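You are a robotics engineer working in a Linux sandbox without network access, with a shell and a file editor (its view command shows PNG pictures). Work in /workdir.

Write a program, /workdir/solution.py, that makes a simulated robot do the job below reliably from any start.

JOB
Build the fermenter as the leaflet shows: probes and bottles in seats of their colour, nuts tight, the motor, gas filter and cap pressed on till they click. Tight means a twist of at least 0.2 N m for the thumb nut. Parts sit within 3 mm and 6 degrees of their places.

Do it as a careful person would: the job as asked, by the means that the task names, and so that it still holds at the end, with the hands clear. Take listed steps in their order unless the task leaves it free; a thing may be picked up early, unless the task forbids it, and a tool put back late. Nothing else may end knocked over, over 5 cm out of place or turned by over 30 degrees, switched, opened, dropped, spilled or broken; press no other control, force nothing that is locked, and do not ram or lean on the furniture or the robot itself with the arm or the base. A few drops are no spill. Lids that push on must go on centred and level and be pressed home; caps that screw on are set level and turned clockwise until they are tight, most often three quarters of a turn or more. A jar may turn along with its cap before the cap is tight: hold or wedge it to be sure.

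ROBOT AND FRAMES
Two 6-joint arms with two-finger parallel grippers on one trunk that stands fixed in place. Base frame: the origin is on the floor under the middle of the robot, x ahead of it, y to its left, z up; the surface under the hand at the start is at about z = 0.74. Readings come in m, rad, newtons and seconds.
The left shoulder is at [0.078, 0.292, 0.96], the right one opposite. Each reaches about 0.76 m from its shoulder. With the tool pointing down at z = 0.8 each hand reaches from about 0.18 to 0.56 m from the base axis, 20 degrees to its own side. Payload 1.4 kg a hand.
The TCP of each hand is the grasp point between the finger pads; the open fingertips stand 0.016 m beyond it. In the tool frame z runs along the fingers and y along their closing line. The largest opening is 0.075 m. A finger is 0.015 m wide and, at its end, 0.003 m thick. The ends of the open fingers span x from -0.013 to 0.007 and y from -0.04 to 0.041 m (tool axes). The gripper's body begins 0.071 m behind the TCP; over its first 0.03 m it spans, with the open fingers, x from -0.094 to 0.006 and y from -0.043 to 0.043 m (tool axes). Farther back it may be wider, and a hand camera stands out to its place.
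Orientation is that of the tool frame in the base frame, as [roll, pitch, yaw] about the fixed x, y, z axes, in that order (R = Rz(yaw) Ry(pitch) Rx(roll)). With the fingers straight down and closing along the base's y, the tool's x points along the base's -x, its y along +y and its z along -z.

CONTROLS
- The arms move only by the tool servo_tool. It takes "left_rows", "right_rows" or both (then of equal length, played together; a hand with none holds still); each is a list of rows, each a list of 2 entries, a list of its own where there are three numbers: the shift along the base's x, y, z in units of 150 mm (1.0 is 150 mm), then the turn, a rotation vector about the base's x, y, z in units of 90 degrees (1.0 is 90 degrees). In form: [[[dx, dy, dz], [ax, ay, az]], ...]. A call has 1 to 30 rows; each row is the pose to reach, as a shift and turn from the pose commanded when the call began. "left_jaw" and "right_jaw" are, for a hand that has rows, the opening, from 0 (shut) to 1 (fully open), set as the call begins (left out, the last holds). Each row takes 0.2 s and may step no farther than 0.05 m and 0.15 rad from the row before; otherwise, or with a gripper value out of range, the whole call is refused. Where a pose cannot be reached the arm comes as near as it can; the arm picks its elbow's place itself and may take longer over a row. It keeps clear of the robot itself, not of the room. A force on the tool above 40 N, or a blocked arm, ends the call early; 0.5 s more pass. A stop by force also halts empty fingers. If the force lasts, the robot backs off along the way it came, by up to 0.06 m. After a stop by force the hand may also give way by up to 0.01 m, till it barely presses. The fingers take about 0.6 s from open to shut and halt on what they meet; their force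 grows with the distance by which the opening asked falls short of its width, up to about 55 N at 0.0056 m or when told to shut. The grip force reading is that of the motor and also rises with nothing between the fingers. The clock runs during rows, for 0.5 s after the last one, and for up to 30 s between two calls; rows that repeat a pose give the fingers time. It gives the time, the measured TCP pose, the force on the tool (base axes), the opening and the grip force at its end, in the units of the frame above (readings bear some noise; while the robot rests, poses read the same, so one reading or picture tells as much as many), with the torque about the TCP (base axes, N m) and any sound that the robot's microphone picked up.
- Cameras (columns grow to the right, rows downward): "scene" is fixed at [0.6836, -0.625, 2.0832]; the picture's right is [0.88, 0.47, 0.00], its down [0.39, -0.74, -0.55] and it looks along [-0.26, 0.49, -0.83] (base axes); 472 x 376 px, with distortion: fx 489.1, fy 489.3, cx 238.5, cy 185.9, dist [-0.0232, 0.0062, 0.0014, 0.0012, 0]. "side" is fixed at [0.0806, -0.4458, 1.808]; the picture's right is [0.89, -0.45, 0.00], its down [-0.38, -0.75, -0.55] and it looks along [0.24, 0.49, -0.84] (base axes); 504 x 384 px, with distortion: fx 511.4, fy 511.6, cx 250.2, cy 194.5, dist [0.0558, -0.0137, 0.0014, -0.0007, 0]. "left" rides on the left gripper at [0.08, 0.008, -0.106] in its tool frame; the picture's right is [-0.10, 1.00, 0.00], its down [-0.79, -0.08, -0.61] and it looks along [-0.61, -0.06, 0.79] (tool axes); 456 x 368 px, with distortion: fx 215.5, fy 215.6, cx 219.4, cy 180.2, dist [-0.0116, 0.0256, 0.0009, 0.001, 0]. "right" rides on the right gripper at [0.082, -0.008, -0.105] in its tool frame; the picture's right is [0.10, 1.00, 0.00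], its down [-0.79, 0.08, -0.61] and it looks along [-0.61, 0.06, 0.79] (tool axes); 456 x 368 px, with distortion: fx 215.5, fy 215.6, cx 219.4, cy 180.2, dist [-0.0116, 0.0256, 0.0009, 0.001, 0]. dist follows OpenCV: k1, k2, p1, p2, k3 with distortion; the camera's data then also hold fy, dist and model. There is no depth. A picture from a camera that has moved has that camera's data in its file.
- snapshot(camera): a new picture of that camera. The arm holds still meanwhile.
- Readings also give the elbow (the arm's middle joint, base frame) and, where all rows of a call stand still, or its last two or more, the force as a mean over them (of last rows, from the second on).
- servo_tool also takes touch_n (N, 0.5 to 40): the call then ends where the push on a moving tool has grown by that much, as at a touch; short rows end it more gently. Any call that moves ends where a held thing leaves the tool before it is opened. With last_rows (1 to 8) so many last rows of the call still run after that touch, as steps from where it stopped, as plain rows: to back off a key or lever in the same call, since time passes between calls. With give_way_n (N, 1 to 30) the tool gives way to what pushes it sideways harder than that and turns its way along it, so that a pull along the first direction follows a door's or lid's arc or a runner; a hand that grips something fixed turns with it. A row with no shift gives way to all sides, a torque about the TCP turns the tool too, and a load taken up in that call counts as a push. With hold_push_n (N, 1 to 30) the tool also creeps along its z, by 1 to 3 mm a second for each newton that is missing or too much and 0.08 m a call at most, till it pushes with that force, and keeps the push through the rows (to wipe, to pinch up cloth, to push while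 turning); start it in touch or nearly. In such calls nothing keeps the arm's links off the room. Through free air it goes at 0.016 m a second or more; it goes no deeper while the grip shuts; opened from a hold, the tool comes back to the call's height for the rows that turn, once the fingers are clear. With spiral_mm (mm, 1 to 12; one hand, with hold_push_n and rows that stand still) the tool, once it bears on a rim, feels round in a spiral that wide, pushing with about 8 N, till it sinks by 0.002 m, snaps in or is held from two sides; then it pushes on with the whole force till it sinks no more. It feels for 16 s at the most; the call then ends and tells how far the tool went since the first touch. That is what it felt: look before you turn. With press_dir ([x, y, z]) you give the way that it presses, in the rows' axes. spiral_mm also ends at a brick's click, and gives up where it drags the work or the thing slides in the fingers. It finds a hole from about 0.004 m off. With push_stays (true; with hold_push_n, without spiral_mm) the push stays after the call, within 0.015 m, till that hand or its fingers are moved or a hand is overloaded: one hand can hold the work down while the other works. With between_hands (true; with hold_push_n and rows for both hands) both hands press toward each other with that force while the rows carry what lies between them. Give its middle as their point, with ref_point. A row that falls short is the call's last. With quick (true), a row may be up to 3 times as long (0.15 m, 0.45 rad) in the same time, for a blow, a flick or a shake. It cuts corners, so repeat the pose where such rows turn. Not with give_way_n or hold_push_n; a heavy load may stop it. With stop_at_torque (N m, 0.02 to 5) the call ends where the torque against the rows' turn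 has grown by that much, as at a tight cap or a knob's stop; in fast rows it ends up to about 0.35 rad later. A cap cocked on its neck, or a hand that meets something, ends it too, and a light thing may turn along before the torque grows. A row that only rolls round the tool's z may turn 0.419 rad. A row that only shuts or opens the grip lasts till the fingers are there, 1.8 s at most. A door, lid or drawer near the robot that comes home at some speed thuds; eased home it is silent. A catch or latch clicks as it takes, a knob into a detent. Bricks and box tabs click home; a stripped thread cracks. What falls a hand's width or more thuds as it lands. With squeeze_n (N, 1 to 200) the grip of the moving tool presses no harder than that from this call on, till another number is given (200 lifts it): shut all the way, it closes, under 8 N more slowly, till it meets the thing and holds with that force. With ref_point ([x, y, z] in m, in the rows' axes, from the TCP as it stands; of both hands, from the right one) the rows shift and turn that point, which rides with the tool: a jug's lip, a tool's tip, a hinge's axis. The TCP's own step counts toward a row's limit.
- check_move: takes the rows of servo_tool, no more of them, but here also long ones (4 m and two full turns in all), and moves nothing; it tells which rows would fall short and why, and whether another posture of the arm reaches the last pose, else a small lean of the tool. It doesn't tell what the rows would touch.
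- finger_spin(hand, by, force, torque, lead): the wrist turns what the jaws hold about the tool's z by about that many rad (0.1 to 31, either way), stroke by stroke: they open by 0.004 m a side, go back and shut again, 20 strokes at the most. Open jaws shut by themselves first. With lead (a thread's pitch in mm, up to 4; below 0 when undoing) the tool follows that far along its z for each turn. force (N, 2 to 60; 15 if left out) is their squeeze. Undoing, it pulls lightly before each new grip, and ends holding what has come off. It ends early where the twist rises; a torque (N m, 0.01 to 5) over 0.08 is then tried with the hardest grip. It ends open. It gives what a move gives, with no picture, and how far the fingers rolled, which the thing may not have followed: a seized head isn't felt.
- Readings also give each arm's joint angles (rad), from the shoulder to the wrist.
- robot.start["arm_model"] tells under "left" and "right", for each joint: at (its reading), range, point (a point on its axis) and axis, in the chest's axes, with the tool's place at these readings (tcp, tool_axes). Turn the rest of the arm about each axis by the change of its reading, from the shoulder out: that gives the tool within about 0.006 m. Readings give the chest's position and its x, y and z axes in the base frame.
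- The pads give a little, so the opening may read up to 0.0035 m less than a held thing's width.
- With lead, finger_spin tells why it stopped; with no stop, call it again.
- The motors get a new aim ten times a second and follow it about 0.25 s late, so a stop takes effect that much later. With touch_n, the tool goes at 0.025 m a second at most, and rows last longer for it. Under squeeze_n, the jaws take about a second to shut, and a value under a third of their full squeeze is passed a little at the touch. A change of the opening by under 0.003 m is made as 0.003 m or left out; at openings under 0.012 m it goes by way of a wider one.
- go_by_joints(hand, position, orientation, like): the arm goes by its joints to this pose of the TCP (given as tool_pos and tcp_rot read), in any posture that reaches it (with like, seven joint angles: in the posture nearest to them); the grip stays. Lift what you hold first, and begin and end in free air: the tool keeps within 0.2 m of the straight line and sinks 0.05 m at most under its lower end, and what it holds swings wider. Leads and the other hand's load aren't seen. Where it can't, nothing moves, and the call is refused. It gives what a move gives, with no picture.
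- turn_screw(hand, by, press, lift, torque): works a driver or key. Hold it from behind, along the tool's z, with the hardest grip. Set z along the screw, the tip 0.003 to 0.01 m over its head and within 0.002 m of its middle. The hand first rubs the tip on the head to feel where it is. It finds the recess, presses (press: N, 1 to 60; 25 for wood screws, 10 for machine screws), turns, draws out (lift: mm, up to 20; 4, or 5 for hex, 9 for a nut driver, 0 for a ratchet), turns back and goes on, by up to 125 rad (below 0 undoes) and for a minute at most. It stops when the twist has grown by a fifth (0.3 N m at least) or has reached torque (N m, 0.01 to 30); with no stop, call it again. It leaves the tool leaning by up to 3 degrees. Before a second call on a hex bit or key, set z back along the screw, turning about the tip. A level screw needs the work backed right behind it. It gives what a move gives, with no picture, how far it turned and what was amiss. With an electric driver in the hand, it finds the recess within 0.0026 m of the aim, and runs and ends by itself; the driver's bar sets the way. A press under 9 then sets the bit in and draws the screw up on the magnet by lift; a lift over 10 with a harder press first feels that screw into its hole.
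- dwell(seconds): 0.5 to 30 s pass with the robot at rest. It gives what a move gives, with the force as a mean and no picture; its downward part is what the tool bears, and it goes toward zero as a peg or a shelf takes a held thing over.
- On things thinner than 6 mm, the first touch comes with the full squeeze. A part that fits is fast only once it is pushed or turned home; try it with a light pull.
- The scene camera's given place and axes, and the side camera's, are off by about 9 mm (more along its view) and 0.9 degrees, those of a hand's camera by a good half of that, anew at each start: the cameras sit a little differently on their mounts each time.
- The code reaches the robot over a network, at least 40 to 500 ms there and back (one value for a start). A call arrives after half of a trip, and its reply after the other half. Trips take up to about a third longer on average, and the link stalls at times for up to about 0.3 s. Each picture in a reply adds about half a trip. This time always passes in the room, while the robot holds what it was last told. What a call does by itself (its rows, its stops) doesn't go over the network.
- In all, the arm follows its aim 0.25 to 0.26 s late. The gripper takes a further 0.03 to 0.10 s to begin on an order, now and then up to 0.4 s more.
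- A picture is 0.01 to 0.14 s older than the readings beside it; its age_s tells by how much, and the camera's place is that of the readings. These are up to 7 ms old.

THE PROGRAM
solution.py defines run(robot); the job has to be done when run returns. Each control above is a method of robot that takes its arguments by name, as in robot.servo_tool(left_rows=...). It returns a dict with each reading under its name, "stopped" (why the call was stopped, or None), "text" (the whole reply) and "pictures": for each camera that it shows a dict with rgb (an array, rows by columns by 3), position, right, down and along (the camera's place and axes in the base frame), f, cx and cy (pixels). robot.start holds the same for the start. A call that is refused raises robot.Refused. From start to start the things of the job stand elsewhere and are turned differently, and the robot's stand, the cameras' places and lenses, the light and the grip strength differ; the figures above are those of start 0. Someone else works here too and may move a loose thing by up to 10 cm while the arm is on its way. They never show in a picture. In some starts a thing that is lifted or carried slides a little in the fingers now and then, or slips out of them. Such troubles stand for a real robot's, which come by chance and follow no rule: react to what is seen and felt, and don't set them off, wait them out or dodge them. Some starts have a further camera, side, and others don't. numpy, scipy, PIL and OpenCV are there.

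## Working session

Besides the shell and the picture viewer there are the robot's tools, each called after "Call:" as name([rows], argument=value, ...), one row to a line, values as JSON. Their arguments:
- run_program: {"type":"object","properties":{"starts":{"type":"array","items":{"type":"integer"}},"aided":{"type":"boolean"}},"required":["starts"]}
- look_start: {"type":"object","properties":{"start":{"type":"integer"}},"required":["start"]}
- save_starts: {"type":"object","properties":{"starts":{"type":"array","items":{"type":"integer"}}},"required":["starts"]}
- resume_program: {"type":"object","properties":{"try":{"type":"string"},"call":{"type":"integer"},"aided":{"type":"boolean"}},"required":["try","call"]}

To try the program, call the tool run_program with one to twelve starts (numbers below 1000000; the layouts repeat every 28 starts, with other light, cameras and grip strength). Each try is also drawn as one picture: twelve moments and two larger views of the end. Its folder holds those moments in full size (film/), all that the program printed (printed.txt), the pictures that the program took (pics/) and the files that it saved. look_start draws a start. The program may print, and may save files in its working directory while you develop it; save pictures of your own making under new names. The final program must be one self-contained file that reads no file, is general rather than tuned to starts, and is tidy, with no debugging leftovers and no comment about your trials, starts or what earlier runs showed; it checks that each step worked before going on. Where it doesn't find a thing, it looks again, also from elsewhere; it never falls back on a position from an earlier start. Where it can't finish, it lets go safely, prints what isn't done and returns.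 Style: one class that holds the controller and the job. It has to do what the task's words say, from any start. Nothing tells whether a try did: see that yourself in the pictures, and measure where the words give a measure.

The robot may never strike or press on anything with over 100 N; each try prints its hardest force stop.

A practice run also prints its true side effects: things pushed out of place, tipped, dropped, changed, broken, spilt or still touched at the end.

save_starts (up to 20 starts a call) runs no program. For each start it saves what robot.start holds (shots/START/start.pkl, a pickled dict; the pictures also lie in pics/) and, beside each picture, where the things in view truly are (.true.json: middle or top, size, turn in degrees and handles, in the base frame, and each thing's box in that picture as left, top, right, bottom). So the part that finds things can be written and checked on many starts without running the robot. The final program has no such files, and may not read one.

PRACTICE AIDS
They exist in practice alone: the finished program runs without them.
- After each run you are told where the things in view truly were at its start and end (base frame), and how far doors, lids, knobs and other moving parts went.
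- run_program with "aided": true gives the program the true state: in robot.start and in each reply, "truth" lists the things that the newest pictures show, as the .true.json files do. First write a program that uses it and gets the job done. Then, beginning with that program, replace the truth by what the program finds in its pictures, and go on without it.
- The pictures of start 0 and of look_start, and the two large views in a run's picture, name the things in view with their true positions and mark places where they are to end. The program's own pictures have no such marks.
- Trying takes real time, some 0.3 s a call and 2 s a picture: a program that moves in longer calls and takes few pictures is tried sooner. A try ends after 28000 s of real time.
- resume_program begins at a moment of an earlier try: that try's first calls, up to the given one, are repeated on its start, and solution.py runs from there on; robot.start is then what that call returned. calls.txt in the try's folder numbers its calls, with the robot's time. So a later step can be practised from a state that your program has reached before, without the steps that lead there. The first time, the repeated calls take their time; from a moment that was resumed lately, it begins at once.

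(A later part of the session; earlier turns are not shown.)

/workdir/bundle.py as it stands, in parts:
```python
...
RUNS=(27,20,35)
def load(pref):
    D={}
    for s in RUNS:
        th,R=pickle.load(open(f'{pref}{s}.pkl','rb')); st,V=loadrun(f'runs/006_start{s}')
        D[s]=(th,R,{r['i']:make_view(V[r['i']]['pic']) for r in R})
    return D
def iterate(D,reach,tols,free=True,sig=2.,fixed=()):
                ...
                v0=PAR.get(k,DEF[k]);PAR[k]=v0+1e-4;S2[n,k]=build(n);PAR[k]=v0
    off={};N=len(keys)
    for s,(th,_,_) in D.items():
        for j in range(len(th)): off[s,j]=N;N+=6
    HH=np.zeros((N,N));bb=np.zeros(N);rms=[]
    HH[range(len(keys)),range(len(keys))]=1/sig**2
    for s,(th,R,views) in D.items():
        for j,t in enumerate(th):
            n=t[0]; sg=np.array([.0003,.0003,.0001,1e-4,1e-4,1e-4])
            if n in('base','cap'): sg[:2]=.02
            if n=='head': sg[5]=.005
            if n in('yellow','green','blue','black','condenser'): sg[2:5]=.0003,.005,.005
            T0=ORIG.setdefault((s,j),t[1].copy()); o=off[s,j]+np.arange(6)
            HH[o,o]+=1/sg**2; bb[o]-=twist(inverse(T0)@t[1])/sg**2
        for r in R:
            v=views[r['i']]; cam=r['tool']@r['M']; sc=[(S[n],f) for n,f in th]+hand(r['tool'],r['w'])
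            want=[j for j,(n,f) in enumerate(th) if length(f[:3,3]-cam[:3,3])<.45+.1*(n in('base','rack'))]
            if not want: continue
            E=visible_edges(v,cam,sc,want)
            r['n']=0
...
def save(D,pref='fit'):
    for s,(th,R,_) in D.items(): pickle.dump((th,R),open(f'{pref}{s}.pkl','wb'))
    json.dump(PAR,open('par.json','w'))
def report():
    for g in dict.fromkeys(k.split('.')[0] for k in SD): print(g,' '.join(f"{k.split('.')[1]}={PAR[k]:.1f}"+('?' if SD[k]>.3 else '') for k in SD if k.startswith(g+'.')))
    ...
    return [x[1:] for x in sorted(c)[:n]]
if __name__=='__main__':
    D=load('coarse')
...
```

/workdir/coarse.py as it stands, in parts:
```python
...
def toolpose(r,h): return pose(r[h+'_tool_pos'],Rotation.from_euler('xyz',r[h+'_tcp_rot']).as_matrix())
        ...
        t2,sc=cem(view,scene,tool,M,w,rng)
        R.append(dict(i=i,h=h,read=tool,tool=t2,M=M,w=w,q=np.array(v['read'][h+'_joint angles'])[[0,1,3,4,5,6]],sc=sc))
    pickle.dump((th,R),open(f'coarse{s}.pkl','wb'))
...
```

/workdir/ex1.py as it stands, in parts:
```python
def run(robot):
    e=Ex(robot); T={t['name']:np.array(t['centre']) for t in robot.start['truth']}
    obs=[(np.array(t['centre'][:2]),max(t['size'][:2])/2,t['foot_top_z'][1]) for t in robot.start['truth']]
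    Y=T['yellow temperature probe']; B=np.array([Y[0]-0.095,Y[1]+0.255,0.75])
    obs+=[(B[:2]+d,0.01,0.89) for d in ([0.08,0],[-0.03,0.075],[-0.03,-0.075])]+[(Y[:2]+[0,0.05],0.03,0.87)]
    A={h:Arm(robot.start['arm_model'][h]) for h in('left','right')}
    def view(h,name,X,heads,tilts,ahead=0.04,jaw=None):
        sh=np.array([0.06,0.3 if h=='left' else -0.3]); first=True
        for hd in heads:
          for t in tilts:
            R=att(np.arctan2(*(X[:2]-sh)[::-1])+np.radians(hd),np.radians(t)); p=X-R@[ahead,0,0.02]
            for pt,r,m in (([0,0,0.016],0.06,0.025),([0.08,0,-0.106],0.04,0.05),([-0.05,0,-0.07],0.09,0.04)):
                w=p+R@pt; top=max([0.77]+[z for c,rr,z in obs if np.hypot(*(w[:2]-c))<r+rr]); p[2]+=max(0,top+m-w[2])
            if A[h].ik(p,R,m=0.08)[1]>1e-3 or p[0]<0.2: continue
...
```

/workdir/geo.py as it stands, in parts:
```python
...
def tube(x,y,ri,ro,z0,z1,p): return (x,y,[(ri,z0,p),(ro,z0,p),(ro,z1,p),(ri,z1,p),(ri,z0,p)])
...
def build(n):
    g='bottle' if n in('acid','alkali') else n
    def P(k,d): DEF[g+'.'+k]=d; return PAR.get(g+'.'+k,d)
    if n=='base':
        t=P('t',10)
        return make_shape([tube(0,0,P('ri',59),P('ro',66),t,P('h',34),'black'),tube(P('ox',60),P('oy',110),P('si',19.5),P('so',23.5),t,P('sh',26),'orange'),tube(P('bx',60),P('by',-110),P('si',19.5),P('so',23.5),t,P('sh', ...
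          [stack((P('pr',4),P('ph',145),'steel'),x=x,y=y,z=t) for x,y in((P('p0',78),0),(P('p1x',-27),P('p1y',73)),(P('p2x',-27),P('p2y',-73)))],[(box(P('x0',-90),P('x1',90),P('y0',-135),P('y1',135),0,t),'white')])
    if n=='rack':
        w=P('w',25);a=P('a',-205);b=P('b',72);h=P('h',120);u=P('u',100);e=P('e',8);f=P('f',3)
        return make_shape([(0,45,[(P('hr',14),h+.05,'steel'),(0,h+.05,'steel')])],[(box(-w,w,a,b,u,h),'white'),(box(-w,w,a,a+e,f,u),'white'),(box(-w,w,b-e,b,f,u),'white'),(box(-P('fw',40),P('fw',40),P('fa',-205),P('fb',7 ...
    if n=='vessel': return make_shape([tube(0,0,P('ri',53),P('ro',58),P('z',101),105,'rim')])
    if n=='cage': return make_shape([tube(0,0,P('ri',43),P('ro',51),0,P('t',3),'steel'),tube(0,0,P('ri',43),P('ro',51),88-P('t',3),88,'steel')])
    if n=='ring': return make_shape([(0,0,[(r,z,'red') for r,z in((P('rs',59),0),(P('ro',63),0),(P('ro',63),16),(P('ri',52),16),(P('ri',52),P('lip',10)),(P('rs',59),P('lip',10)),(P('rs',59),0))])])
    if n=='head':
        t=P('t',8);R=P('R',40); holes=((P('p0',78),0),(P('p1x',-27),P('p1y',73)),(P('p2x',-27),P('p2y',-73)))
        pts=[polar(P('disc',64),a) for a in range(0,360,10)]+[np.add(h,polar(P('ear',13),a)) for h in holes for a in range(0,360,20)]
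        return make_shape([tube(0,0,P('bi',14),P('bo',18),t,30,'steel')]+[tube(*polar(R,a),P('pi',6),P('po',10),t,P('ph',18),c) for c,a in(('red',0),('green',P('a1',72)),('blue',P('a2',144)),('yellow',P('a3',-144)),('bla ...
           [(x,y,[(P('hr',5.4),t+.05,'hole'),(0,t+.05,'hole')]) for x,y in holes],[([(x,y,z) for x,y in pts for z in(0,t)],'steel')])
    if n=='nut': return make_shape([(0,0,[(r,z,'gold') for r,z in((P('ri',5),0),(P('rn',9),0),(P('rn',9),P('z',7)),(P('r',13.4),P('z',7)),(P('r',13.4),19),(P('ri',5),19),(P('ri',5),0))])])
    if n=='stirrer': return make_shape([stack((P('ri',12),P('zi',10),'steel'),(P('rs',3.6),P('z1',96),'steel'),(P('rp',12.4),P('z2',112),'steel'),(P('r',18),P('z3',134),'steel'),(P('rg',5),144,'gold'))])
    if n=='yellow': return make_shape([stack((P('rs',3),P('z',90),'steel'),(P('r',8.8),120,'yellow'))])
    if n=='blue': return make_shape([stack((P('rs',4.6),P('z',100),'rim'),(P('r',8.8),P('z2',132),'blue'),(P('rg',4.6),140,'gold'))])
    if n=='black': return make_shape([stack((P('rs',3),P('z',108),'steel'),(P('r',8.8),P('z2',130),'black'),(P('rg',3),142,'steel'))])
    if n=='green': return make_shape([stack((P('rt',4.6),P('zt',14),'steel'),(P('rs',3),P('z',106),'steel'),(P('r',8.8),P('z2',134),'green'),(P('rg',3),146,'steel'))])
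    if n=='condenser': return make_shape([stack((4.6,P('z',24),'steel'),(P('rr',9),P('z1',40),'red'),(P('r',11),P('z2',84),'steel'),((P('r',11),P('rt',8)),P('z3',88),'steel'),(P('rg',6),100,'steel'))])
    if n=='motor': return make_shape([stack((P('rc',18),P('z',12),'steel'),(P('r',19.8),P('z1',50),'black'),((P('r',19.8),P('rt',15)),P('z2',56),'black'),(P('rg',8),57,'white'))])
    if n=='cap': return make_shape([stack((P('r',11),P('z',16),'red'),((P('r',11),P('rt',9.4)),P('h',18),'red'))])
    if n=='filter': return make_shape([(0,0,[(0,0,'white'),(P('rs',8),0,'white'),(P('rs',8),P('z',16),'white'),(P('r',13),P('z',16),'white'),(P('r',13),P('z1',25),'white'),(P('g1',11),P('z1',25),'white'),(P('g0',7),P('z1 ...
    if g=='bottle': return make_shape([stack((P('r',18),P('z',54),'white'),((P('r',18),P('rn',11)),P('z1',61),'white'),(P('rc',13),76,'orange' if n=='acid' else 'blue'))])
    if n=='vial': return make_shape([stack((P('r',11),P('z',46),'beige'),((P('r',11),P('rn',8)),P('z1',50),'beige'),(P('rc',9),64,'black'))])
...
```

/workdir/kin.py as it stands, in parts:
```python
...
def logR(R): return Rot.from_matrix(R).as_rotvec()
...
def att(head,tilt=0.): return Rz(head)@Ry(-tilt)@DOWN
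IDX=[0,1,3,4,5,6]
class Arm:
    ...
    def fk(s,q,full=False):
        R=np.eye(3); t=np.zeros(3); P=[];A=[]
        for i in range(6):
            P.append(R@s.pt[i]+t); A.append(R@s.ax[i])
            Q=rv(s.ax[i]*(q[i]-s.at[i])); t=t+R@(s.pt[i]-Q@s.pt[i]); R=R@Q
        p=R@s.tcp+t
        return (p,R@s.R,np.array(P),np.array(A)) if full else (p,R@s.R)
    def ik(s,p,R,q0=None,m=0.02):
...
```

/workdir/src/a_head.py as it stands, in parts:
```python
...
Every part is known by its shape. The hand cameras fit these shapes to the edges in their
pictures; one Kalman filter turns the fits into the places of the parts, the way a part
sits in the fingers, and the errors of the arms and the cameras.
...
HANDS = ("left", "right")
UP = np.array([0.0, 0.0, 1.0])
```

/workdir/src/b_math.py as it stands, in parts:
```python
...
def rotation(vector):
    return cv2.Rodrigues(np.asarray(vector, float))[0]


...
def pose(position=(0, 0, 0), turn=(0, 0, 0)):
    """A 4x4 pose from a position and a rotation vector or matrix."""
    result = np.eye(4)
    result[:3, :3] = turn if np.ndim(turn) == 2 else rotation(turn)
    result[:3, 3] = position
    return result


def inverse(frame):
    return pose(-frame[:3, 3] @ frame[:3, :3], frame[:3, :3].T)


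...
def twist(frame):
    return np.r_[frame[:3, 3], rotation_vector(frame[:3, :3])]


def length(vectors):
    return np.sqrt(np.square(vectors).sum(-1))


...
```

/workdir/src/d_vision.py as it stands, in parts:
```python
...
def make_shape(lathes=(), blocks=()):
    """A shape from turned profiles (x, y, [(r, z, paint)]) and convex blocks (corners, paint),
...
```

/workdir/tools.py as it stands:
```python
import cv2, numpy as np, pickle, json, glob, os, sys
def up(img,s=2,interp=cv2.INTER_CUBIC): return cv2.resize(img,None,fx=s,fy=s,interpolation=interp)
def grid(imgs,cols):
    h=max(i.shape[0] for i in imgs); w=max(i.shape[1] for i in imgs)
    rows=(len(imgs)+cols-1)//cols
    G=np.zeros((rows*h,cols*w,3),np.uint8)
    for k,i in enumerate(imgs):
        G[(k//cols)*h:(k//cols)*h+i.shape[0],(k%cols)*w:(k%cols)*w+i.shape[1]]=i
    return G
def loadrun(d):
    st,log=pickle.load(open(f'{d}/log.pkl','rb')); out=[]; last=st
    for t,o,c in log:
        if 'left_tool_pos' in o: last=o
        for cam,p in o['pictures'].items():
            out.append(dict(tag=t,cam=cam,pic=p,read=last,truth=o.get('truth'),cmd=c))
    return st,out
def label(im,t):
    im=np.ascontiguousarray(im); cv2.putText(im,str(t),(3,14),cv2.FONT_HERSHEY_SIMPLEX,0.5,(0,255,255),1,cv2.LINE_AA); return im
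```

View /workdir/v/a.png

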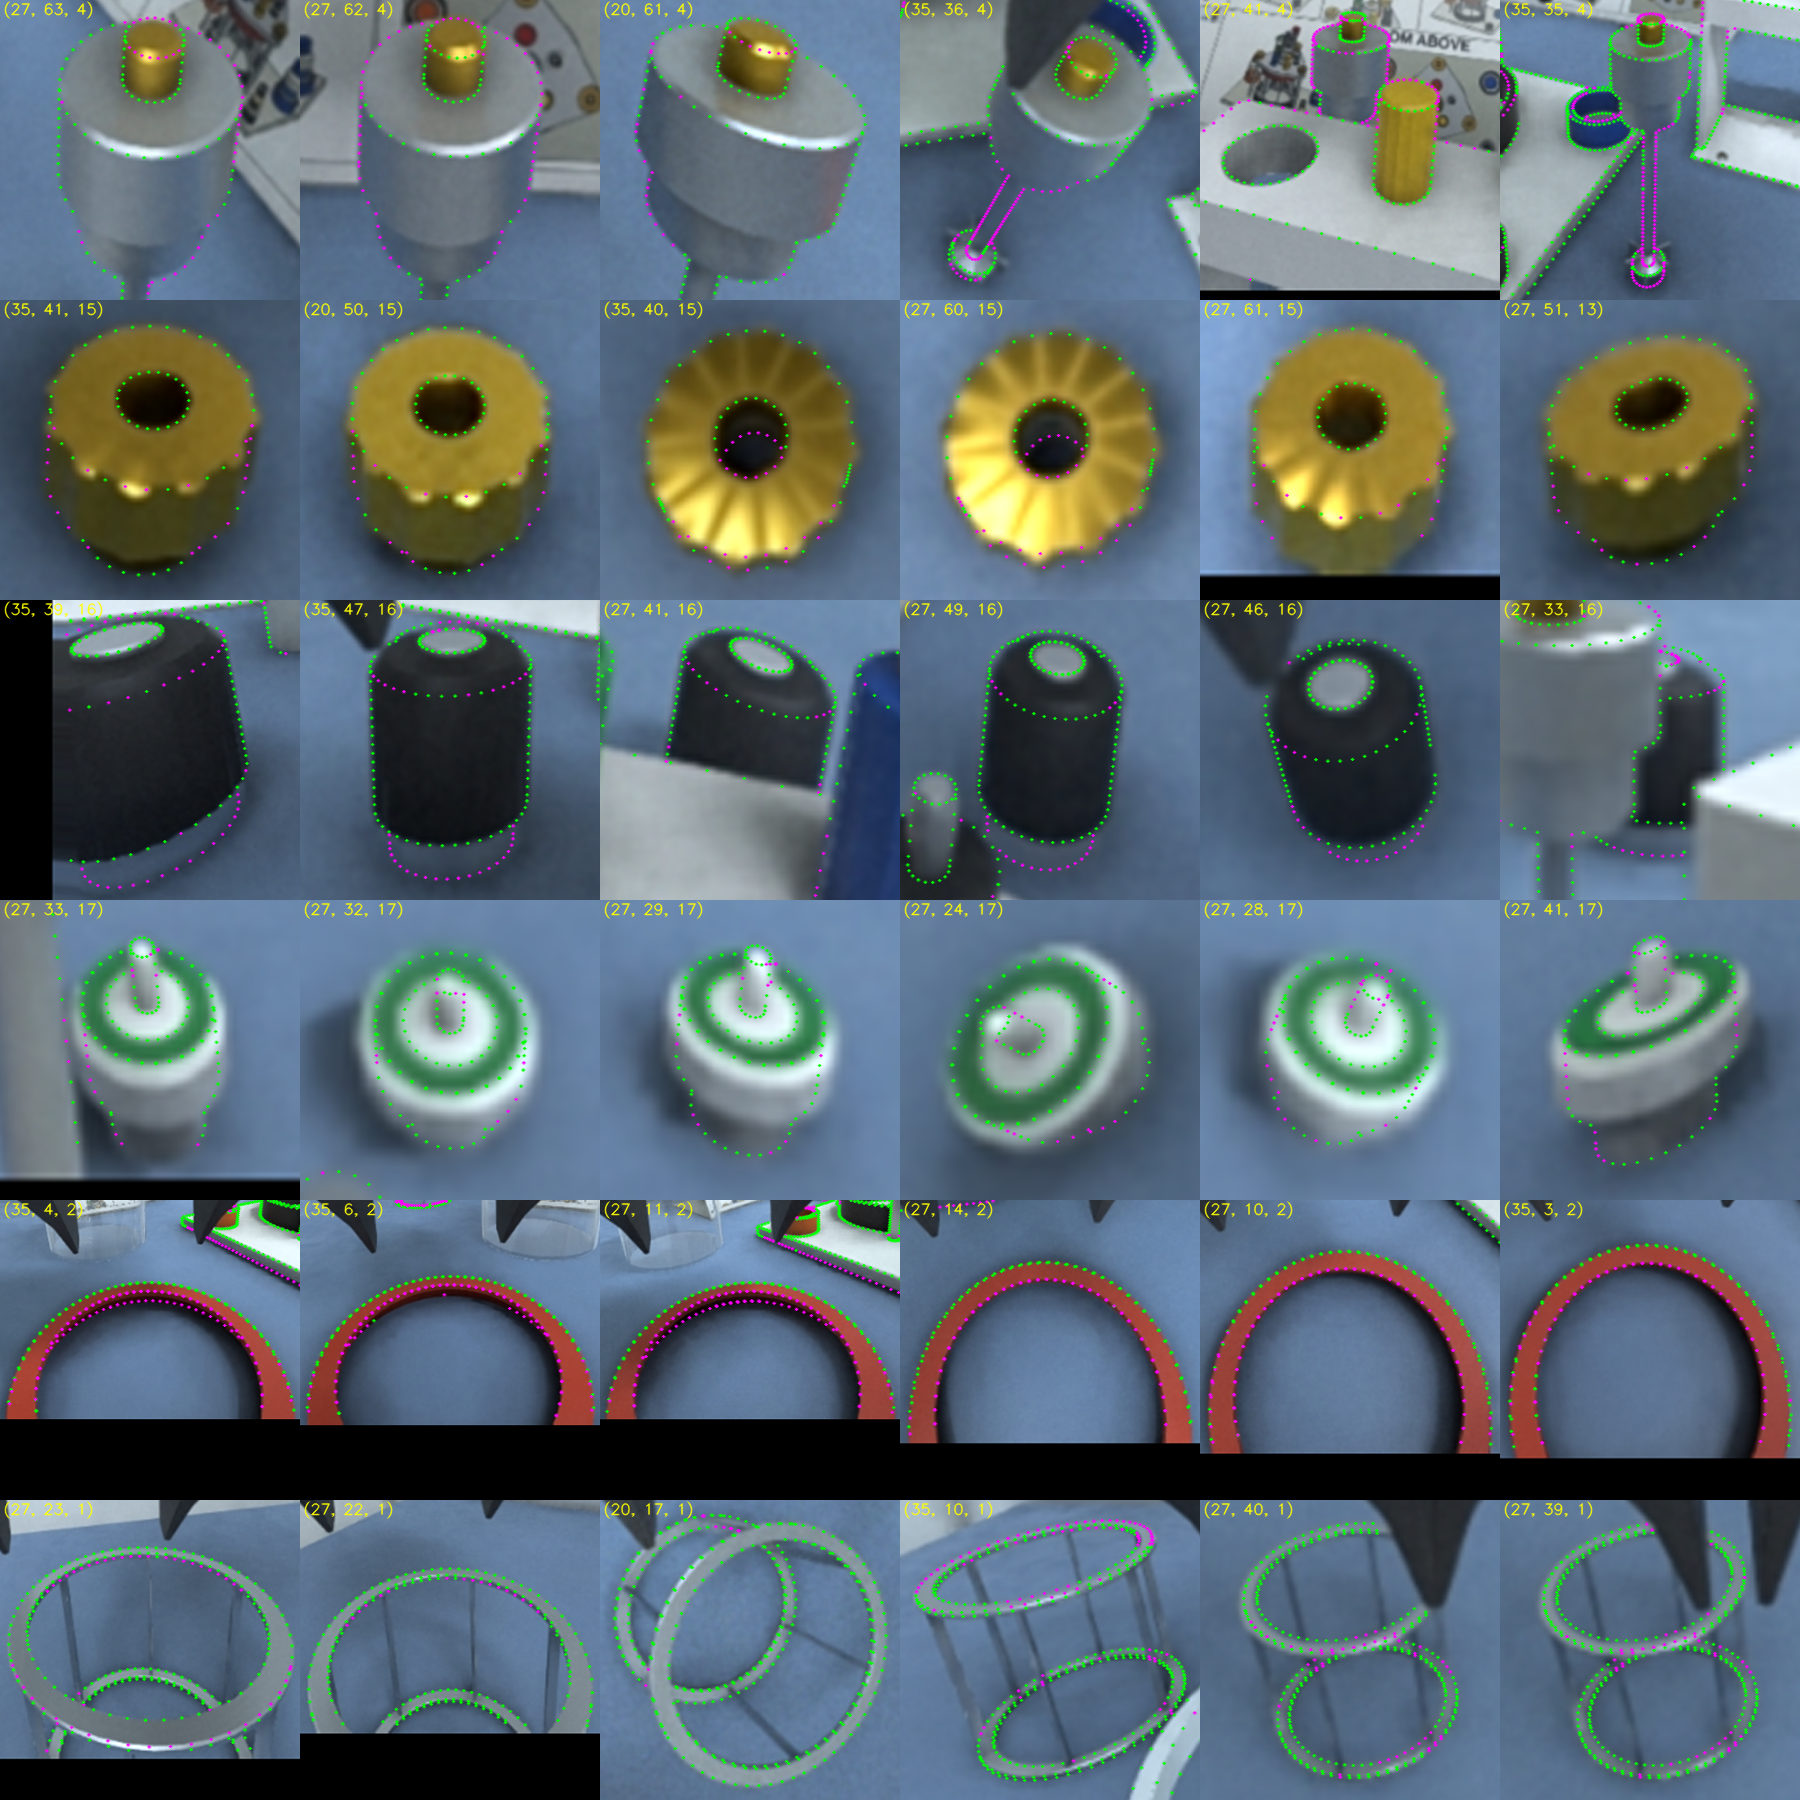

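```bash
cd /workdir; python - <<'E'
import re,json
s=open('geo.py').read()
s=s.replace("P('y1',135),0,t),'white')","P('y1',135),P('z0',1),t),'white')")
s=s.replace("P('fb',72),0,f)","P('fb',72),-1,f)")
a=s.index("    if n=='ring'"); b=s.index("    if n=='head'")
s=s[:a]+"    if n=='ring': return make_shape([(0,0,[(59,0,'red'),(P('ro',63),0,'red'),(P('ro',63),16,'red'),(P('ri',52),16,'red'),(P('ri',52),10,'maroon'),(59,10,'maroon'),(59,0,'maroon')])])\n"+s[b:]
s=s.replace("'hole':","'maroon':((60,28,28),(.6,.4,.25)),'hole':")
a=s.index("    if n=='filter'"); b=s.index("    if g=='bottle'")
s=s[:a]+"    if n=='filter': return make_shape([(0,0,[(0,0,'white'),(P('rs',8),0,'white'),(P('rs',8),P('z',14),'white'),(13,P('z',14),'white'),(13,P('z0',22),'white'),(P('g1',11),P('z1',24),'white'),(P('g0',7),P('z1',24),'green'),(P('rn',2),P('z1',24),'white'),(P('rn',2),35,'white'),(0,35,'white')])])\n"+s[b:]
s=s.replace("tube(0,0,P('ri',43),P('ro',51),0,P('t',3),'steel'),tube(0,0,P('ri',43),P('ro',51),88-P('t',3),88,'steel')","tube(0,0,P('ri',43),P('ro',51),P('z0',1),P('z1',3),'steel'),tube(0,0,P('ri',43),P('ro',51),P('z2',86),P('z3',88),'steel')")
open('geo.py','w').write(s)
P=json.load(open('par.json'))
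for k in('filter.z','filter.r','ring.rs','ring.lip','cage.t'): P.pop(k)
for k in('t','h','sh','vh','ph'): P['base.'+k]+=1.8
for k in('h','u','f'): P['rack.'+k]+=1
json.dump(P,open('par.json','w'))
s=open('bundle.py').read()
s=s.replace("np.array([.0003,.0003,.0001,1e-4,1e-4,1e-4])","np.array([.0001,.0001,1e-6,1e-6,1e-6,1e-6])").replace("sg[2:5]=.0003,.005,.005","sg[2:5]=.00003,.002,.002")
open('bundle.py','w').write(s)
E
cat > b2.py <<'E'
from bundle import *
D=load('fit')
for s,(th,_,_) in D.items():
    for j,t in enumerate(th):
        if t[0] in('base','rack'): t[1]=pose((*t[1][:2,3],.74))
for reach,tols in [(4,(2,1.5)),(3,(1.5,1.2)),(3,(1.2,1)),(3,(1,1))]: iterate(D,reach,tols)
save(D);report()
for s in RUNS: print(s,[(n,(f[:3,3]*1000).round(1)) for n,f in D[s][0] if n in('base','rack')])
E
cat > armfit.py <<'E'
from coarse import *
from kin import Arm
data=[]
for s in (27,20,35):
    th,R=pickle.load(open(f'fit{s}.pkl','rb')); st,log=pickle.load(open(f'runs/006_start{s}/log.pkl','rb'))
    dirs=[];last={h:np.array(st[h+'_joint angles'])[[0,1,3,4,5,6]] for h in HANDS};d={h:np.zeros(6) for h in HANDS}
    for t,o,c in log:
        if 'left_tool_pos' in o:
            for h in HANDS:
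                q=np.array(o[h+'_joint angles'])[[0,1,3,4,5,6]]; d[h]=np.clip(d[h]+(q-last[h])/.01,-1,1); last[h]=q
        for cam in o['pictures']: dirs.append(dict(d))
    for r in R:
        if r.get('n',0)>60 and r['frac']>.5:
            A=Arm(st['arm_model'][r['h']]); p,Rm,P,Ax=A.fk(r['q'],True); J=np.vstack([Rm.T@np.cross(Ax,p-P).T,Rm.T@Ax.T])
            com=[(P[1]+P[2])/2,(P[2]+P[3])/2,P[4],p-Rm[:,2]*.12]; m=[1.4,1.0,.8,1.0]; first=[1,2,3,5]
            tau=np.array([sum(mm*9.81*np.cross(c-P[j],-UP)@Ax[j] for c,mm,f in zip(com,m,first) if f>=j) for j in range(6)])
            data.append(Record(g=(s,r['h']),A=A,q=r['q'],J=J,read=r['read'],tool=r['tool'],cov=r['cov'],d=dirs[r['i']][r['h']],tau=tau,i=r['i']))
G=sorted({d.g for d in data})
from scipy.optimize import least_squares
def fit(model):
    def res(x,raw=False):
        out=[]
        for d in data:
            y=x[12+18*G.index(d.g):][:18]
            dq=y[:6]+('s' in model)*x[:6]*d.tau+('b' in model)*x[6:12]*d.d+('g' in model)*y[12:]*(d.q-d.A.at)
            T=pose(*d.A.fk(d.q+dq))@inverse(pose(*d.A.fk(d.q)))@d.read@pose(y[6:9],y[9:12])
            e=twist(inverse(T)@d.tool)
            out.append(e if raw else np.linalg.solve(np.linalg.cholesky(d.cov+np.diag([.0003]*3+[.001]*3)**2),e))
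        if raw: return np.array(out)
        return np.r_[np.concatenate(out),x[:12]/.02,(x[12:].reshape(-1,18)/([.05]*6+[.001]*3+[.005]*3+[.02]*6)).ravel()]
    r=least_squares(res,np.zeros(12+18*len(G)),loss='soft_l1',f_scale=2,max_nfev=8,x_scale=.01); e=res(r.x,True)
    print(model,'cost',round(r.cost),'robust std',1.48*np.median(abs(e),0)*1000,'sag',r.x[:6]*1000,'back',r.x[6:12]*1000); return r.x,e
if __name__=='__main__':
    print(len(data),np.median([np.sqrt(np.diag(d.cov)) for d in data],0)*1000)
    for m in ('','s','sb','sbg'): x,e=fit(m)
    for k,g in enumerate(G): print(g,(x[12+18*k:][:18]*1000).round(1))
E
export OMP_NUM_THREADS=1; python b2.py; time python armfit.py
```

```text
4 [0.5  0.67]
3 [0.45 0.65]
3 [0.39 0.65]
3 [0.39 0.65]
bottle r=18.0 z=52.5 rn=11.2? z1=60.5 rc=13.5
base t=14.5 ri=60.4 ro=65.7 h=41.2 ox=55.3 oy=109.9 si=18.5 so=22.3 sh=34.1 bx=55.3 by=-110.0 vx=-65.8 vy=-112.8 vi=11.1 vo=15.4 vh=34.3 p0=78.3 p1x=-26.4 p1y=73.2 p2x=-26.5 p2y=-73.3 pr=3.9 ph=148.3 x0=-87.5 x1=97.3 y0=-135.3 y1=134.5 z0=5.5
black rs=3.0 z=108.6 r=8.8 z2=131.5 rg=2.6
blue rs=4.9 z=100.7 r=8.8 z2=131.6 rg=4.7
cage ri=43.1 ro=49.5 z0=2.5 z1=2.5 z2=86.0 z3=87.5
condenser z=24.6 rr=8.8 z1=43.4 r=11.0 z2=86.4 rt=8.9 z3=89.4 rg=5.9
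filter rs=7.8 z=14.0 z0=19.7? g1=11.1 z1=24.5 g0=7.0 rn=2.1
green rt=4.6 zt=17.6 rs=3.0 z=106.7 r=8.8 z2=135.7 rg=2.8
head t=10.8 R=35.9 p0=77.6 p1x=-26.4 p1y=72.8 p2x=-26.4 p2y=-72.9 disc=63.8 ear=13.3 bi=14.3 bo=18.8 a1=72.0 a2=143.9 a3=-144.0 a4=-71.9 pi=5.4 po=10.3 ph=22.0 hr=4.8
motor rc=16.0 z=12.4 r=19.6 z1=51.3 rt=13.9 z2=56.9 rg=7.9
nut ri=4.7 rn=8.3 z=8.7 r=13.2
rack w=24.0 a=-206.8 b=72.8 h=120.4 u=100.3 e=5.2 f=3.7 hr=14.6 fw=34.1 fa=-206.9 fb=72.8
ring ro=62.8 ri=51.9
stirrer ri=8.2 zi=8.6 rs=3.0 z1=96.8 rp=13.6 z2=112.6 r=17.9 z3=134.0 rg=5.7
vessel ri=53.6 ro=58.1 z=96.9
vial r=10.9 z=40.8? rn=7.2? z1=48.7 rc=9.3
yellow rs=2.4 z=90.9 r=8.8
27 [('base', array([330.8, 150.2, 740. ])), ('rack', array([431.1, -98.2, 740. ]))]
20 [('base', array([380.8, 100.1, 740. ])), ('rack', array([ 481. , -148.2,  740. ]))]
35 [('base', array([430.9, 200.1, 740. ])), ('rack', array([531.1, -48.2, 740. ]))]
179 [0.13 0.12 0.16 0.95 1.07 0.59]
 cost 6878 robust std [1.35 2.3  2.05 5.51 5.98 5.15] sag [0. 0. 0. 0. 0. 0.] back [0. 0. 0. 0. 0. 0.]
s cost 6707 robust std [1.27 2.3  1.95 5.42 4.99 5.07] sag [ 0.    0.43 -0.7   4.76  5.84 -0.08] back [ 0.  0.  0.  0. -0. -0.]
sb cost 6398 robust std [1.19 2.11 1.76 5.52 4.28 4.52] sag [ 0.    0.44 -0.66  4.39  6.23 -0.02] back [-1.94 -0.41  1.97  2.43 -1.51 -1.04]
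sbg cost 5522 robust std [1.01 1.8  1.49 5.36 4.22 5.99] sag [ 0.    0.08 -0.01  3.01  5.81 -0.04] back [-2.2  -0.04  1.15  2.71 -1.54 -0.48]
(20, 'left') [ 4.7  1.   2.9 -7.  14.7 -3.8  0.7  0.1 -0.8  2.7 -2.7  3.7 -3.5  8.6  0.2 -9.  -9.3  0.3]
(20, 'right') [-6.2 -8.1  2.7 -3.6 -6.9 22.5  1.9  0.9 -1.6  2.3 -7.4 21.9  1.8  5.2  1.2  0.9 -0.4  8.3]
(27, 'left') [ 13.1 -13.8   5.4 -18.7   7.  -25.4   3.8   1.2  -0.    0.6 -15.7  24.9   9.6  11.2   1.9   1.   -3.6   3.1]
(27, 'right') [ 5.5  1.9 -4.1  5.8 16.6  0.3  0.3  0.3 -0.   8.1  6.6  0.2 -2.1 -5.4 -1.7 -0.8  0.1 -0.7]
(35, 'left') [  1.2   8.5   2.4  13.5  11.5 -10.7  -0.6  -1.4  -2.7  -3.3   5.4  10.5  -9.2  -0.3  -3.4  -1.4   3.1  -3.6]
(35, 'right') [  1.5 -13.1  -1.2 -14.5   0.9   0.3   4.7   1.3  -2.5   6.5 -10.5   0.1   7.8   3.8   2.4   6.7  -0.9   5.4]
real	4m54.858s
user	4m47.312s
sys	0m0.163s
```

```bash
cd /workdir; python - <<'E'
s=open('armfit.py').read()
s=s[:s.index('from scipy.optimize')]+'''
def cols(d):
    Rm=d.read[:3,:3]; p,_,P,Ax=d.A.fk(d.q,True); I=np.eye(3)
    def about(c,F): return np.vstack([Rm.T@np.cross(F.T,p-c).T,Rm.T@F])
    Fs=[I]
    for j in range(6): Fs.append(Fs[-1]@rotation(d.A.ax[j]*(d.q[j]-d.A.at[j])))
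    C={'o':(d.J,.05,1),'m':(np.diag([.001]*3+[.005]*3),1,1),'M':(np.diag([.005]*3+[.05]*3),1,1),'s':(d.J*d.tau,.02,0),'S':(d.J*d.tau,.005,1),'b':(d.J*d.d,.02,0),'B':(d.J*d.d,.004,1),'g':(d.J*(d.q-d.A.at),.02,1),
      't':(d.J*np.tanh(d.tau/.05),.02,0),'w':(np.c_[about(P[0],I)*.02,np.vstack([Rm.T,0*I])*.005],1,1),
      'l':(np.hstack([np.vstack([Rm.T@F,0*I]) for F in Fs]),.002,1),'a':(np.hstack([about(P[j],Fs[j]) for j in range(6)]),.01,1),
      'e':(np.c_[d.J*np.sin(d.q),d.J*np.cos(d.q)],.01,1),'E':(np.c_[d.J*np.sin(2*d.q),d.J*np.cos(2*d.q)],.01,1)}
    return C
for d in data: d.C=cols(d); d.e=twist(inverse(d.read)@d.tool); d.e[:3]-=np.cross(d.e[3:],d.e[:3])/2
def fit(model,show=False):
    off={};N=0
    for m in model:
        M,sg,per=data[0].C[m]
        for g in (G if per else [None]): off[m,g]=slice(N,N+M.shape[1]);N+=M.shape[1]
    A=np.zeros((len(data),6,N))
    for a,d in zip(A,data):
        for m in model: M,sg,per=d.C[m]; a[:,off[m,d.g if per else None]]=M*sg
    W=np.array([np.linalg.inv(np.linalg.cholesky(d.cov+np.diag([.0003]*3+[.001]*3)**2)) for d in data]); e=np.array([d.e for d in data]); w=np.ones(len(data))
    for it in range(8):
        AA=((W@A)*w[:,None,None]).reshape(-1,N); b=((W@e[...,None])[...,0]*w[:,None]).ravel(); x=np.linalg.solve(AA.T@AA+np.eye(N),AA.T@b)
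        for k,d in enumerate(data):
            dq=x[off['o',d.g]]*.05; e[k]=twist(inverse(pose(*d.A.fk(d.q+dq))@inverse(pose(*d.A.fk(d.q)))@d.read)@d.tool)+d.J@dq
        r=e-A@x; n=length((W@r[...,None])[...,0]); w=1/np.sqrt(1+(n/5)**2)
    print(model,'chi',np.median(n).round(2),'std',1.48*np.median(abs(r),0)*1000)
    if show:
        for (m,g),sl in off.items():
            if m in show: print(' ',m,g,(x[sl]*data[0].C[m][1]*(1000 if data[0].C[m][1]<1 else 1)).round(1))
    return r
if __name__=='__main__':
    for m in ('om','oM','oms','omsb','omsbg','omsbw','omsbl','omsba','omsbe','omsbt','omsbS','omsbB','omsbla','omsblae'): fit(m)
    fit('omsb','omsb')
'''
open('armfit.py','w').write(s)
E
time python armfit.py
```

```text
om chi 9.89 std [1.57 1.88 1.64 5.06 4.53 3.64]
oM chi 9.71 std [1.53 2.02 1.59 5.03 4.67 3.64]
oms chi 9.12 std [1.37 1.89 1.48 4.36 3.07 3.22]
omsb chi 8.19 std [1.47 1.85 1.42 4.55 2.69 3.22]
omsbg chi 6.33 std [0.78 0.97 1.   4.16 4.19 3.99]
omsbw chi 2.72 std [0.33 0.48 0.34 1.54 1.69 1.93]
omsbl chi 4.72 std [0.39 0.47 0.67 3.76 2.59 2.88]
omsba chi 5.93 std [1.1  1.21 1.18 2.46 2.66 2.45]
omsbe chi 6.15 std [0.83 0.93 0.99 4.37 4.22 3.88]
omsbt chi 8.18 std [1.44 1.88 1.45 4.58 2.89 3.06]
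omsbS chi 7.0 std [1.   1.66 1.02 4.26 4.74 2.88]
omsbB chi 7.62 std [1.07 1.53 1.12 4.38 3.1  3.15]
omsbla chi 2.45 std [0.28 0.43 0.31 1.6  1.69 1.52]
omsblae chi 2.14 std [0.24 0.4  0.31 1.35 1.36 1.33]
omsb chi 8.19 std [1.47 1.85 1.42 4.55 2.69 3.22]
  o (20, 'left') [ 10.9  -5.6  14.2 -10.3  15.8  -6.3]
  o (20, 'right') [ -5.9 -27.5  22.  -17.9 -10.7  48.2]
  o (27, 'left') [  0.4 -33.   38.2 -46.4   5.5 -43.6]
  o (27, 'right') [ 6.4 -4.8 -8.8 14.1 20.5  2.6]
  o (35, 'left') [  9.2   1.5 -20.1  45.4  13.7 -16. ]
  o (35, 'right') [  7.5 -40.   43.1 -55.7  -3.2   2.4]
  m (20, 'left') [ 1.3  0.  -1.9  0.8  0.2  0. ]
  m (20, 'right') [ 2.4 -0.1  0.1  1.2  0.1  0.1]
  m (27, 'left') [ 3.3  0.3 -1.8  0.5 -0.9  0. ]
  m (27, 'right') [ 2.4 -0.2  1.7  1.2  1.1  0.1]
  m (35, 'left') [ 1.6 -3.   2.3 -0.3 -0.2  0.7]
  m (35, 'right') [ 2.2 -0.  -2.5  2.2  0.2  0. ]
  s None [ 0.   1.1 -1.4  7.7 16.4 -5.6]
  b None [-1.8  0.2  0.7  0.6 -1.1 -1. ]
real	0m11.383s
user	0m19.520s
sys	0m0.295s
```

```bash
cd /workdir; cat > t.py <<'E'
from armfit import *
for m in ('omw','omws','omwsb','omwsbt','omwsbS','omwsbSB','omwsbg','omwsbl','omwsba','omwsbe','omwsbE','omwsbtSBg'): fit(m)
fit('omwsbt','omwsbt')
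for d in data[::25]: print(d.tau)
E
python t.py
```

```text
omw chi 4.2 std [0.58 0.75 0.43 2.01 3.45 2.47]
omws chi 3.25 std [0.36 0.56 0.36 2.05 1.82 2.5 ]
omwsb chi 2.72 std [0.33 0.48 0.34 1.54 1.69 1.93]
omwsbt chi 2.71 std [0.34 0.49 0.35 1.54 1.69 1.83]
omwsbS chi 2.57 std [0.35 0.45 0.34 1.51 1.5  1.88]
omwsbSB chi 2.44 std [0.32 0.42 0.34 1.67 1.46 1.75]
omwsbg chi 2.37 std [0.33 0.4  0.37 1.46 1.44 1.64]
omwsbl chi 2.52 std [0.29 0.43 0.31 1.54 1.6  1.83]
omwsba chi 2.65 std [0.33 0.47 0.33 1.51 1.63 1.54]
omwsbe chi 2.27 std [0.3  0.44 0.34 1.4  1.42 1.44]
omwsbE chi 2.25 std [0.29 0.47 0.33 1.36 1.38 1.35]
omwsbtSBg chi 2.26 std [0.27 0.4  0.33 1.51 1.3  1.59]
omwsbt chi 2.71 std [0.34 0.49 0.35 1.54 1.69 1.83]
  o (20, 'left') [ 7.4  6.8  5.5 -8.8 28.1 -9.2]
  o (20, 'right') [ -5.   -4.8   6.  -21.8 -13.3  50.8]
  o (27, 'left') [  6.3  10.5   3.7 -47.   11.7 -43.9]
  o (27, 'right') [ 1.3 -9.6 -6.  16.  19.5  1.6]
  o (35, 'left') [  0.8   0.9  -6.6  39.1  14.1 -27.9]
  o (35, 'right') [ -7.1  -6.    0.6 -50.5  -8.1  -3. ]
  m (20, 'left') [ 0.8 -0.1 -1.6  0.4  0.   0.1]
  m (20, 'right') [ 2.1 -0.1  0.7  1.5  0.2  0.1]
  m (27, 'left') [ 1.2 -0.  -1.1  0.1  0.   0.1]
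  m (27, 'right') [ 1.5 -0.4  0.5  1.   0.6  0.1]
  m (35, 'left') [ 1.4  0.1 -1.4  0.1 -0.   0. ]
  m (35, 'right') [ 1.6 -0.5  0.3  1.2  0.7  0.1]
  w (20, 'left') [-0.2 -0.9  0.   0.3 -0.2 -0.1]
  w (20, 'right') [ 0.  -0.5  0.1 -0.4 -0.4  0.3]
  w (27, 'left') [-0.1 -1.2  0.2 -1.7 -0.5  0.1]
  w (27, 'right') [-0.  -0.2  0.2  0.6  0.4 -0.3]
  w (35, 'left') [ 0.2 -0.6  0.   1.7 -0.6 -0.8]
  w (35, 'right') [-0.2 -0.3  0.2 -2.1  0.2  0.5]
  s None [ 0.   0.7  0.3  4.3 11.6 -3.4]
  b None [-1.6 -0.1  0.2 -0.6 -1.4 -1. ]
  t None [ 0.  -0.4  0.5  0.6 -0.9  1. ]
[ 0.    9.58  5.05  0.23 -0.43  0.  ]
[ 0.    6.85  6.17  0.6  -0.13  0.  ]
[ 0.    9.58  5.35 -0.07  0.17  0.  ]
[ 0.    7.22  4.9   0.67  0.11 -0.  ]
[ 0.    7.47  5.18 -0.51  0.27 -0.1 ]
[ 0.    2.69  5.82  0.91  0.   -0.  ]
[ 0.    6.41  6.09  0.41 -0.05  0.  ]
[ 0.    2.99  5.06  0.86  0.01 -0.  ]
```

```bash
cd /workdir
cat > kfit.py <<'E'
from coarse import *
from kin import Arm
import kin
rows=[]
for s in (27,20,35):
    st,log=pickle.load(open(f'runs/006_start{s}/log.pkl','rb')); A={h:Arm(st['arm_model'][h]) for h in HANDS}; last={h:np.array(st[h+'_joint angles'])[kin.IDX] for h in HANDS}
    if s==27: print({k:v for k,v in st.items() if k not in('pictures','truth','text','arm_model')}); print(st['arm_model']['left'])
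    for h in HANDS:
        R=[]
        for t,o,c in log:
            if 'left_tool_pos' not in o: continue
            if any('reach' in k and h in k for k in o): break
            q=np.array(o[h+'_joint angles'])[kin.IDX]; d=q-last[h]; last[h]=q
            if abs(d).max()<.02: continue
            T=toolpose(o,h); q=A[h].ik(T[:3,3],T[:3,:3],q,0)[0]
            qc,e=A[h].ik(*c[h],q,0); p,Rm,P,Ax=A[h].fk(q,True); J=np.vstack([np.cross(Ax,p-P).T,Ax.T])
            R.append((qc-q,J.T@np.r_[o[h+'_ft_force'],o[h+'_moment']],d))
        R=np.array(R); print(s,h,len(R))
        f=[np.polyfit(R[:,0,j],R[:,1,j],1) for j in range(6)]
        print('  k',np.array(f)[:,0],'off',np.array(f)[:,1],'res',np.array([np.std(np.polyval(f[j],R[:,0,j])-R[:,1,j]) for j in range(6)]))
        for sg in (1,-1): print('  lag',sg,np.array([[np.median(R[sg*R[:,2,j]>.05,0,j]),np.std(R[sg*R[:,2,j]>.05,0,j])] for j in range(6)]).T.ravel().round(4)*1000)
E
python kfit.py 2>&1 | grep -v -i warn
```

```text
{'stopped': None, 'time_s': 0.0, 'left_tool_pos': [0.2492, 0.1134, 1.0179], 'left_tcp_rot': [3.138, 0.003, 3.131], 'left_ft_force': [0.0, -0.4, -0.6], 'left_moment': [0.02, 0.02, -0.03], 'left_opening': 0.075, 'left_finger_force': 0.1, 'left_joint angles': [0.679, 0.11, 0.0, 1.559, 1.473, 1.576, 0.668], 'left_elbow': [0.098, 0.2692, 1.222], 'right_tool_pos': [0.2537, -0.4775, 1.0159], 'right_tcp_rot': [-3.137, 0.0, 3.133], 'right_ft_force': [0.1, 0.8, -0.4], 'right_moment': [0.0, -0.01, -0.02], 'right_opening': 0.075, 'right_finger_force': 0.1, 'right_joint angles': [-0.641, 0.099, 0.0, 1.578, 1.461, 1.574, -0.632], 'right_elbow': [0.097, -0.328, 1.2229], 'chest position': [0.0001, -0.0001, 0.9601], 'chest axes': [[1.0, -0.0002, 0.0], [0.0002, 1.0, 0.0], [0.0, 0.0, 1.0]]}
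{'at': [0.67946, 0.1103, 0.0, 1.5584, 1.47253, 1.57638, 0.66864], 'range': [[-2.58309, 3.01942], [-1.53589, 2.05949], [0.0, 0.0], [0.03491, 3.05433], [-1.53589, 1.53589], [0.03491, 3.10669], [-2.05949, 2.05949]], 'point': [[0.06, 0.3, -0.0409], [0.0755, 0.2874, 0.0], [0.0755, 0.2874, 0.0], [0.0982, 0.2691, 0.2624], [0.2924, 0.1122, 0.2982], [0.3231, 0.0874, 0.2242], [0.2926, 0.1124, 0.1889]], 'axis': [[0.0, 0.0, -1.0], [0.6284, 0.7779, 0.0], [0.0, 0.0, 0.0], [0.6284, 0.7779, 0.0], [0.6284, 0.7779, 0.0], [0.7779, -0.6284, 0.0003], [-0.0038, -0.0041, 1.0]], 'slides': [False, False, False, False, False, False, False], 'tcp': [0.249, 0.1134, 0.0577], 'tool_axes': [[-0.9999, 0.0109, -0.0037], [0.0109, 0.9999, 0.0042], [0.0038, 0.0041, -1.0]]}
27 left 108
  k [-13.45   2.7  -30.38   7.09  -0.69  -2.29] off [-0.01 -0.03 -0.17  0.01  0.01  0.  ] res [0.2  0.45 0.47 0.43 0.09 0.06]
  lag 1 [ 3.6 14.4  8.7 43.9 28.9 22.9  2.1 10.1 14.  15.1 11.6  7.5]
  lag -1 [ -3.6 -11.1 -18.  -13.8 -27.6 -24.6   2.   10.4  10.5  15.9  10.8  10.2]
27 right 81
  k [-22.92   5.79 -38.15   5.47   1.23  -2.44] off [ 0.01 -0.01 -0.06  0.04 -0.    0.  ] res [0.2  0.36 0.37 0.43 0.1  0.04]
  lag 1 [ 5.6 14.6  8.8 43.2 23.1 26.3  2.4  5.9  6.8 11.5 12.7  8.5]
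  lag -1 [ -4.5 -11.9 -16.5 -19.4 -16.6 -20.3   2.9   4.1   6.2  16.    8.9   7.7]
20 left 30
  k [-18.84   2.48 -32.11   3.88   1.62  -1.09] off [ 0.01 -0.01 -0.17 -0.05  0.01 -0.01] res [0.17 0.29 0.4  0.38 0.1  0.05]
  lag 1 [ 8.1 11.9  8.  37.8 24.1 23.   1.   4.8  8.8 12.6  7.5  7.2]
  lag -1 [ -6.7 -11.8 -17.   -7.9 -30.6 -27.3   1.6   4.7   5.7  12.9   3.6  16.7]
20 right 70
  k [-18.39   6.39 -36.08   9.88   0.19  -2.4 ] off [ 0.01  0.02  0.    0.05 -0.02  0.01] res [0.23 0.46 0.4  0.39 0.1  0.04]
  lag 1 [ 6.3 14.  10.3 39.8 24.  26.3  4.   7.4 11.5 12.7 10.5  7. ]
  lag -1 [ -6.3  -9.8 -16.7 -17.4 -28.3 -26.9   2.6  10.   10.3  14.2   8.6   8.5]
35 left 62
  k [-18.34  -6.27 -12.73   8.1   -0.51  -2.59] off [ 0.01 -0.01 -0.13 -0.04  0.01 -0.  ] res [0.26 0.44 0.62 0.46 0.1  0.07]
  lag 1 [ 3.6 18.8  7.1 40.7 22.9 24.3  1.1 17.7 10.5 25.1  7.9  7.8]
  lag -1 [ -2.4 -12.9 -19.2 -12.2 -19.7 -15.9   1.7  14.7  24.5  16.    9.4   8.5]
35 right 56
  k [-15.97   8.53 -38.41   6.37  -0.06  -2.11] off [-0.02 -0.   -0.03  0.04 -0.    0.  ] res [0.23 0.42 0.42 0.44 0.1  0.05]
  lag 1 [ 1.6 12.5 12.  39.4 22.2 24.2  2.5  5.   5.9 12.5  7.8  8.9]
  lag -1 [ -5.8 -12.  -17.3 -16.  -26.5 -26.6   1.    7.    5.2  13.2   7.9   7.7]
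```

```bash
cd /workdir; cat > ex2.py <<'E'
H=('left','right')
def run(robot):
    A={h:Arm(robot.start['arm_model'][h]) for h in H}; cmd={}; log=[]; rng=np.random.default_rng(1)
    def sync(h,p,R):
        o=robot.go_by_joints(hand=h,position=list(p),orientation=list(Rot.from_matrix(R).as_euler('xyz'))); cmd[h]=A[h].ik(np.array(p),R,np.array(o[h+'_joint angles'])[IDX])[0]; log.append(('sync',o,dict(cmd),None))
    def rows(tag,Q,**kw):
        a={}
        for h,qs in Q.items():
            p0,R0=A[h].fk(cmd[h]); a[h+'_rows']=[[list((p-p0)/.15),list(logR(R@R0.T)/(np.pi/2))] for p,R in map(A[h].fk,qs)]; cmd[h]=np.array(qs[-1])
        o=robot.servo_tool(**a,**kw); log.append((tag,o,dict(cmd),{h:q0[h] for h in Q}))
        if o['stopped'] or any('reach' in k for k in o): print(tag,o['text'][:300])
        return o
    def goto(T,n=12): rows('go',{h:[cmd[h]+(T[h]-cmd[h])*k/n for k in range(1,n+1)] for h in T})
    for h,y in zip(H,(.3,-.3)): sync(h,[.35,y,1.0],att(0,.3))
    dk=np.array([5,20,12,14,13,11])*1e-3
    for pi,(x,y,z,hd,t) in enumerate([(.36,.22,.97,0,.05),(.5,.2,1.0,-.3,.5),(.42,.25,1.0,-.9,.3)]):
        q0={h:A[h].ik(np.array([x,y*s,z]),att(hd*s,t),cmd[h])[0] for h,s in zip(H,(1,-1))}; goto(q0)
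        def rel(tag,L,**kw): return rows((pi,)+tag,{h:[q0[h]+d for d in L] for h in H},**kw)
        for sg in (1,-1):
            for b,n in ((2,1),(3,1),(3,3),(3,8),(6,2)):
                for rep in range(3): rel(('app',sg,b,n),[-sg*b*dk]*3+[sg*dk*(-b+(b+1)*k/n) for k in range(1,n+1)])
                rel(('wait',sg,b,n),[sg*dk]*5)
        for a0,n,per in ((4,12,1),(4,24,1),(3,12,2),(6,24,1)):
            for rep in range(4):
                s=(-1)**rep; rel(('dith',a0,n,per),[s*(-1)**k*dk*a0*(1-k/n) for k in range(n+1) for _ in range(per)])
        for amp in (1,1.5,2):
            for k in range(8): rel(('creep',amp,k),[dk*(.25*(k if k<5 else 8-k)+amp*(-1)**j) for j in range(6)]+[dk*.25*(k if k<5 else 8-k)])
    pickle.dump((robot.start,log),open('log.pkl','wb')); print(' '*3000)
E
cat kin.py ex2.py > solution.py
```

```text
(no output)
```

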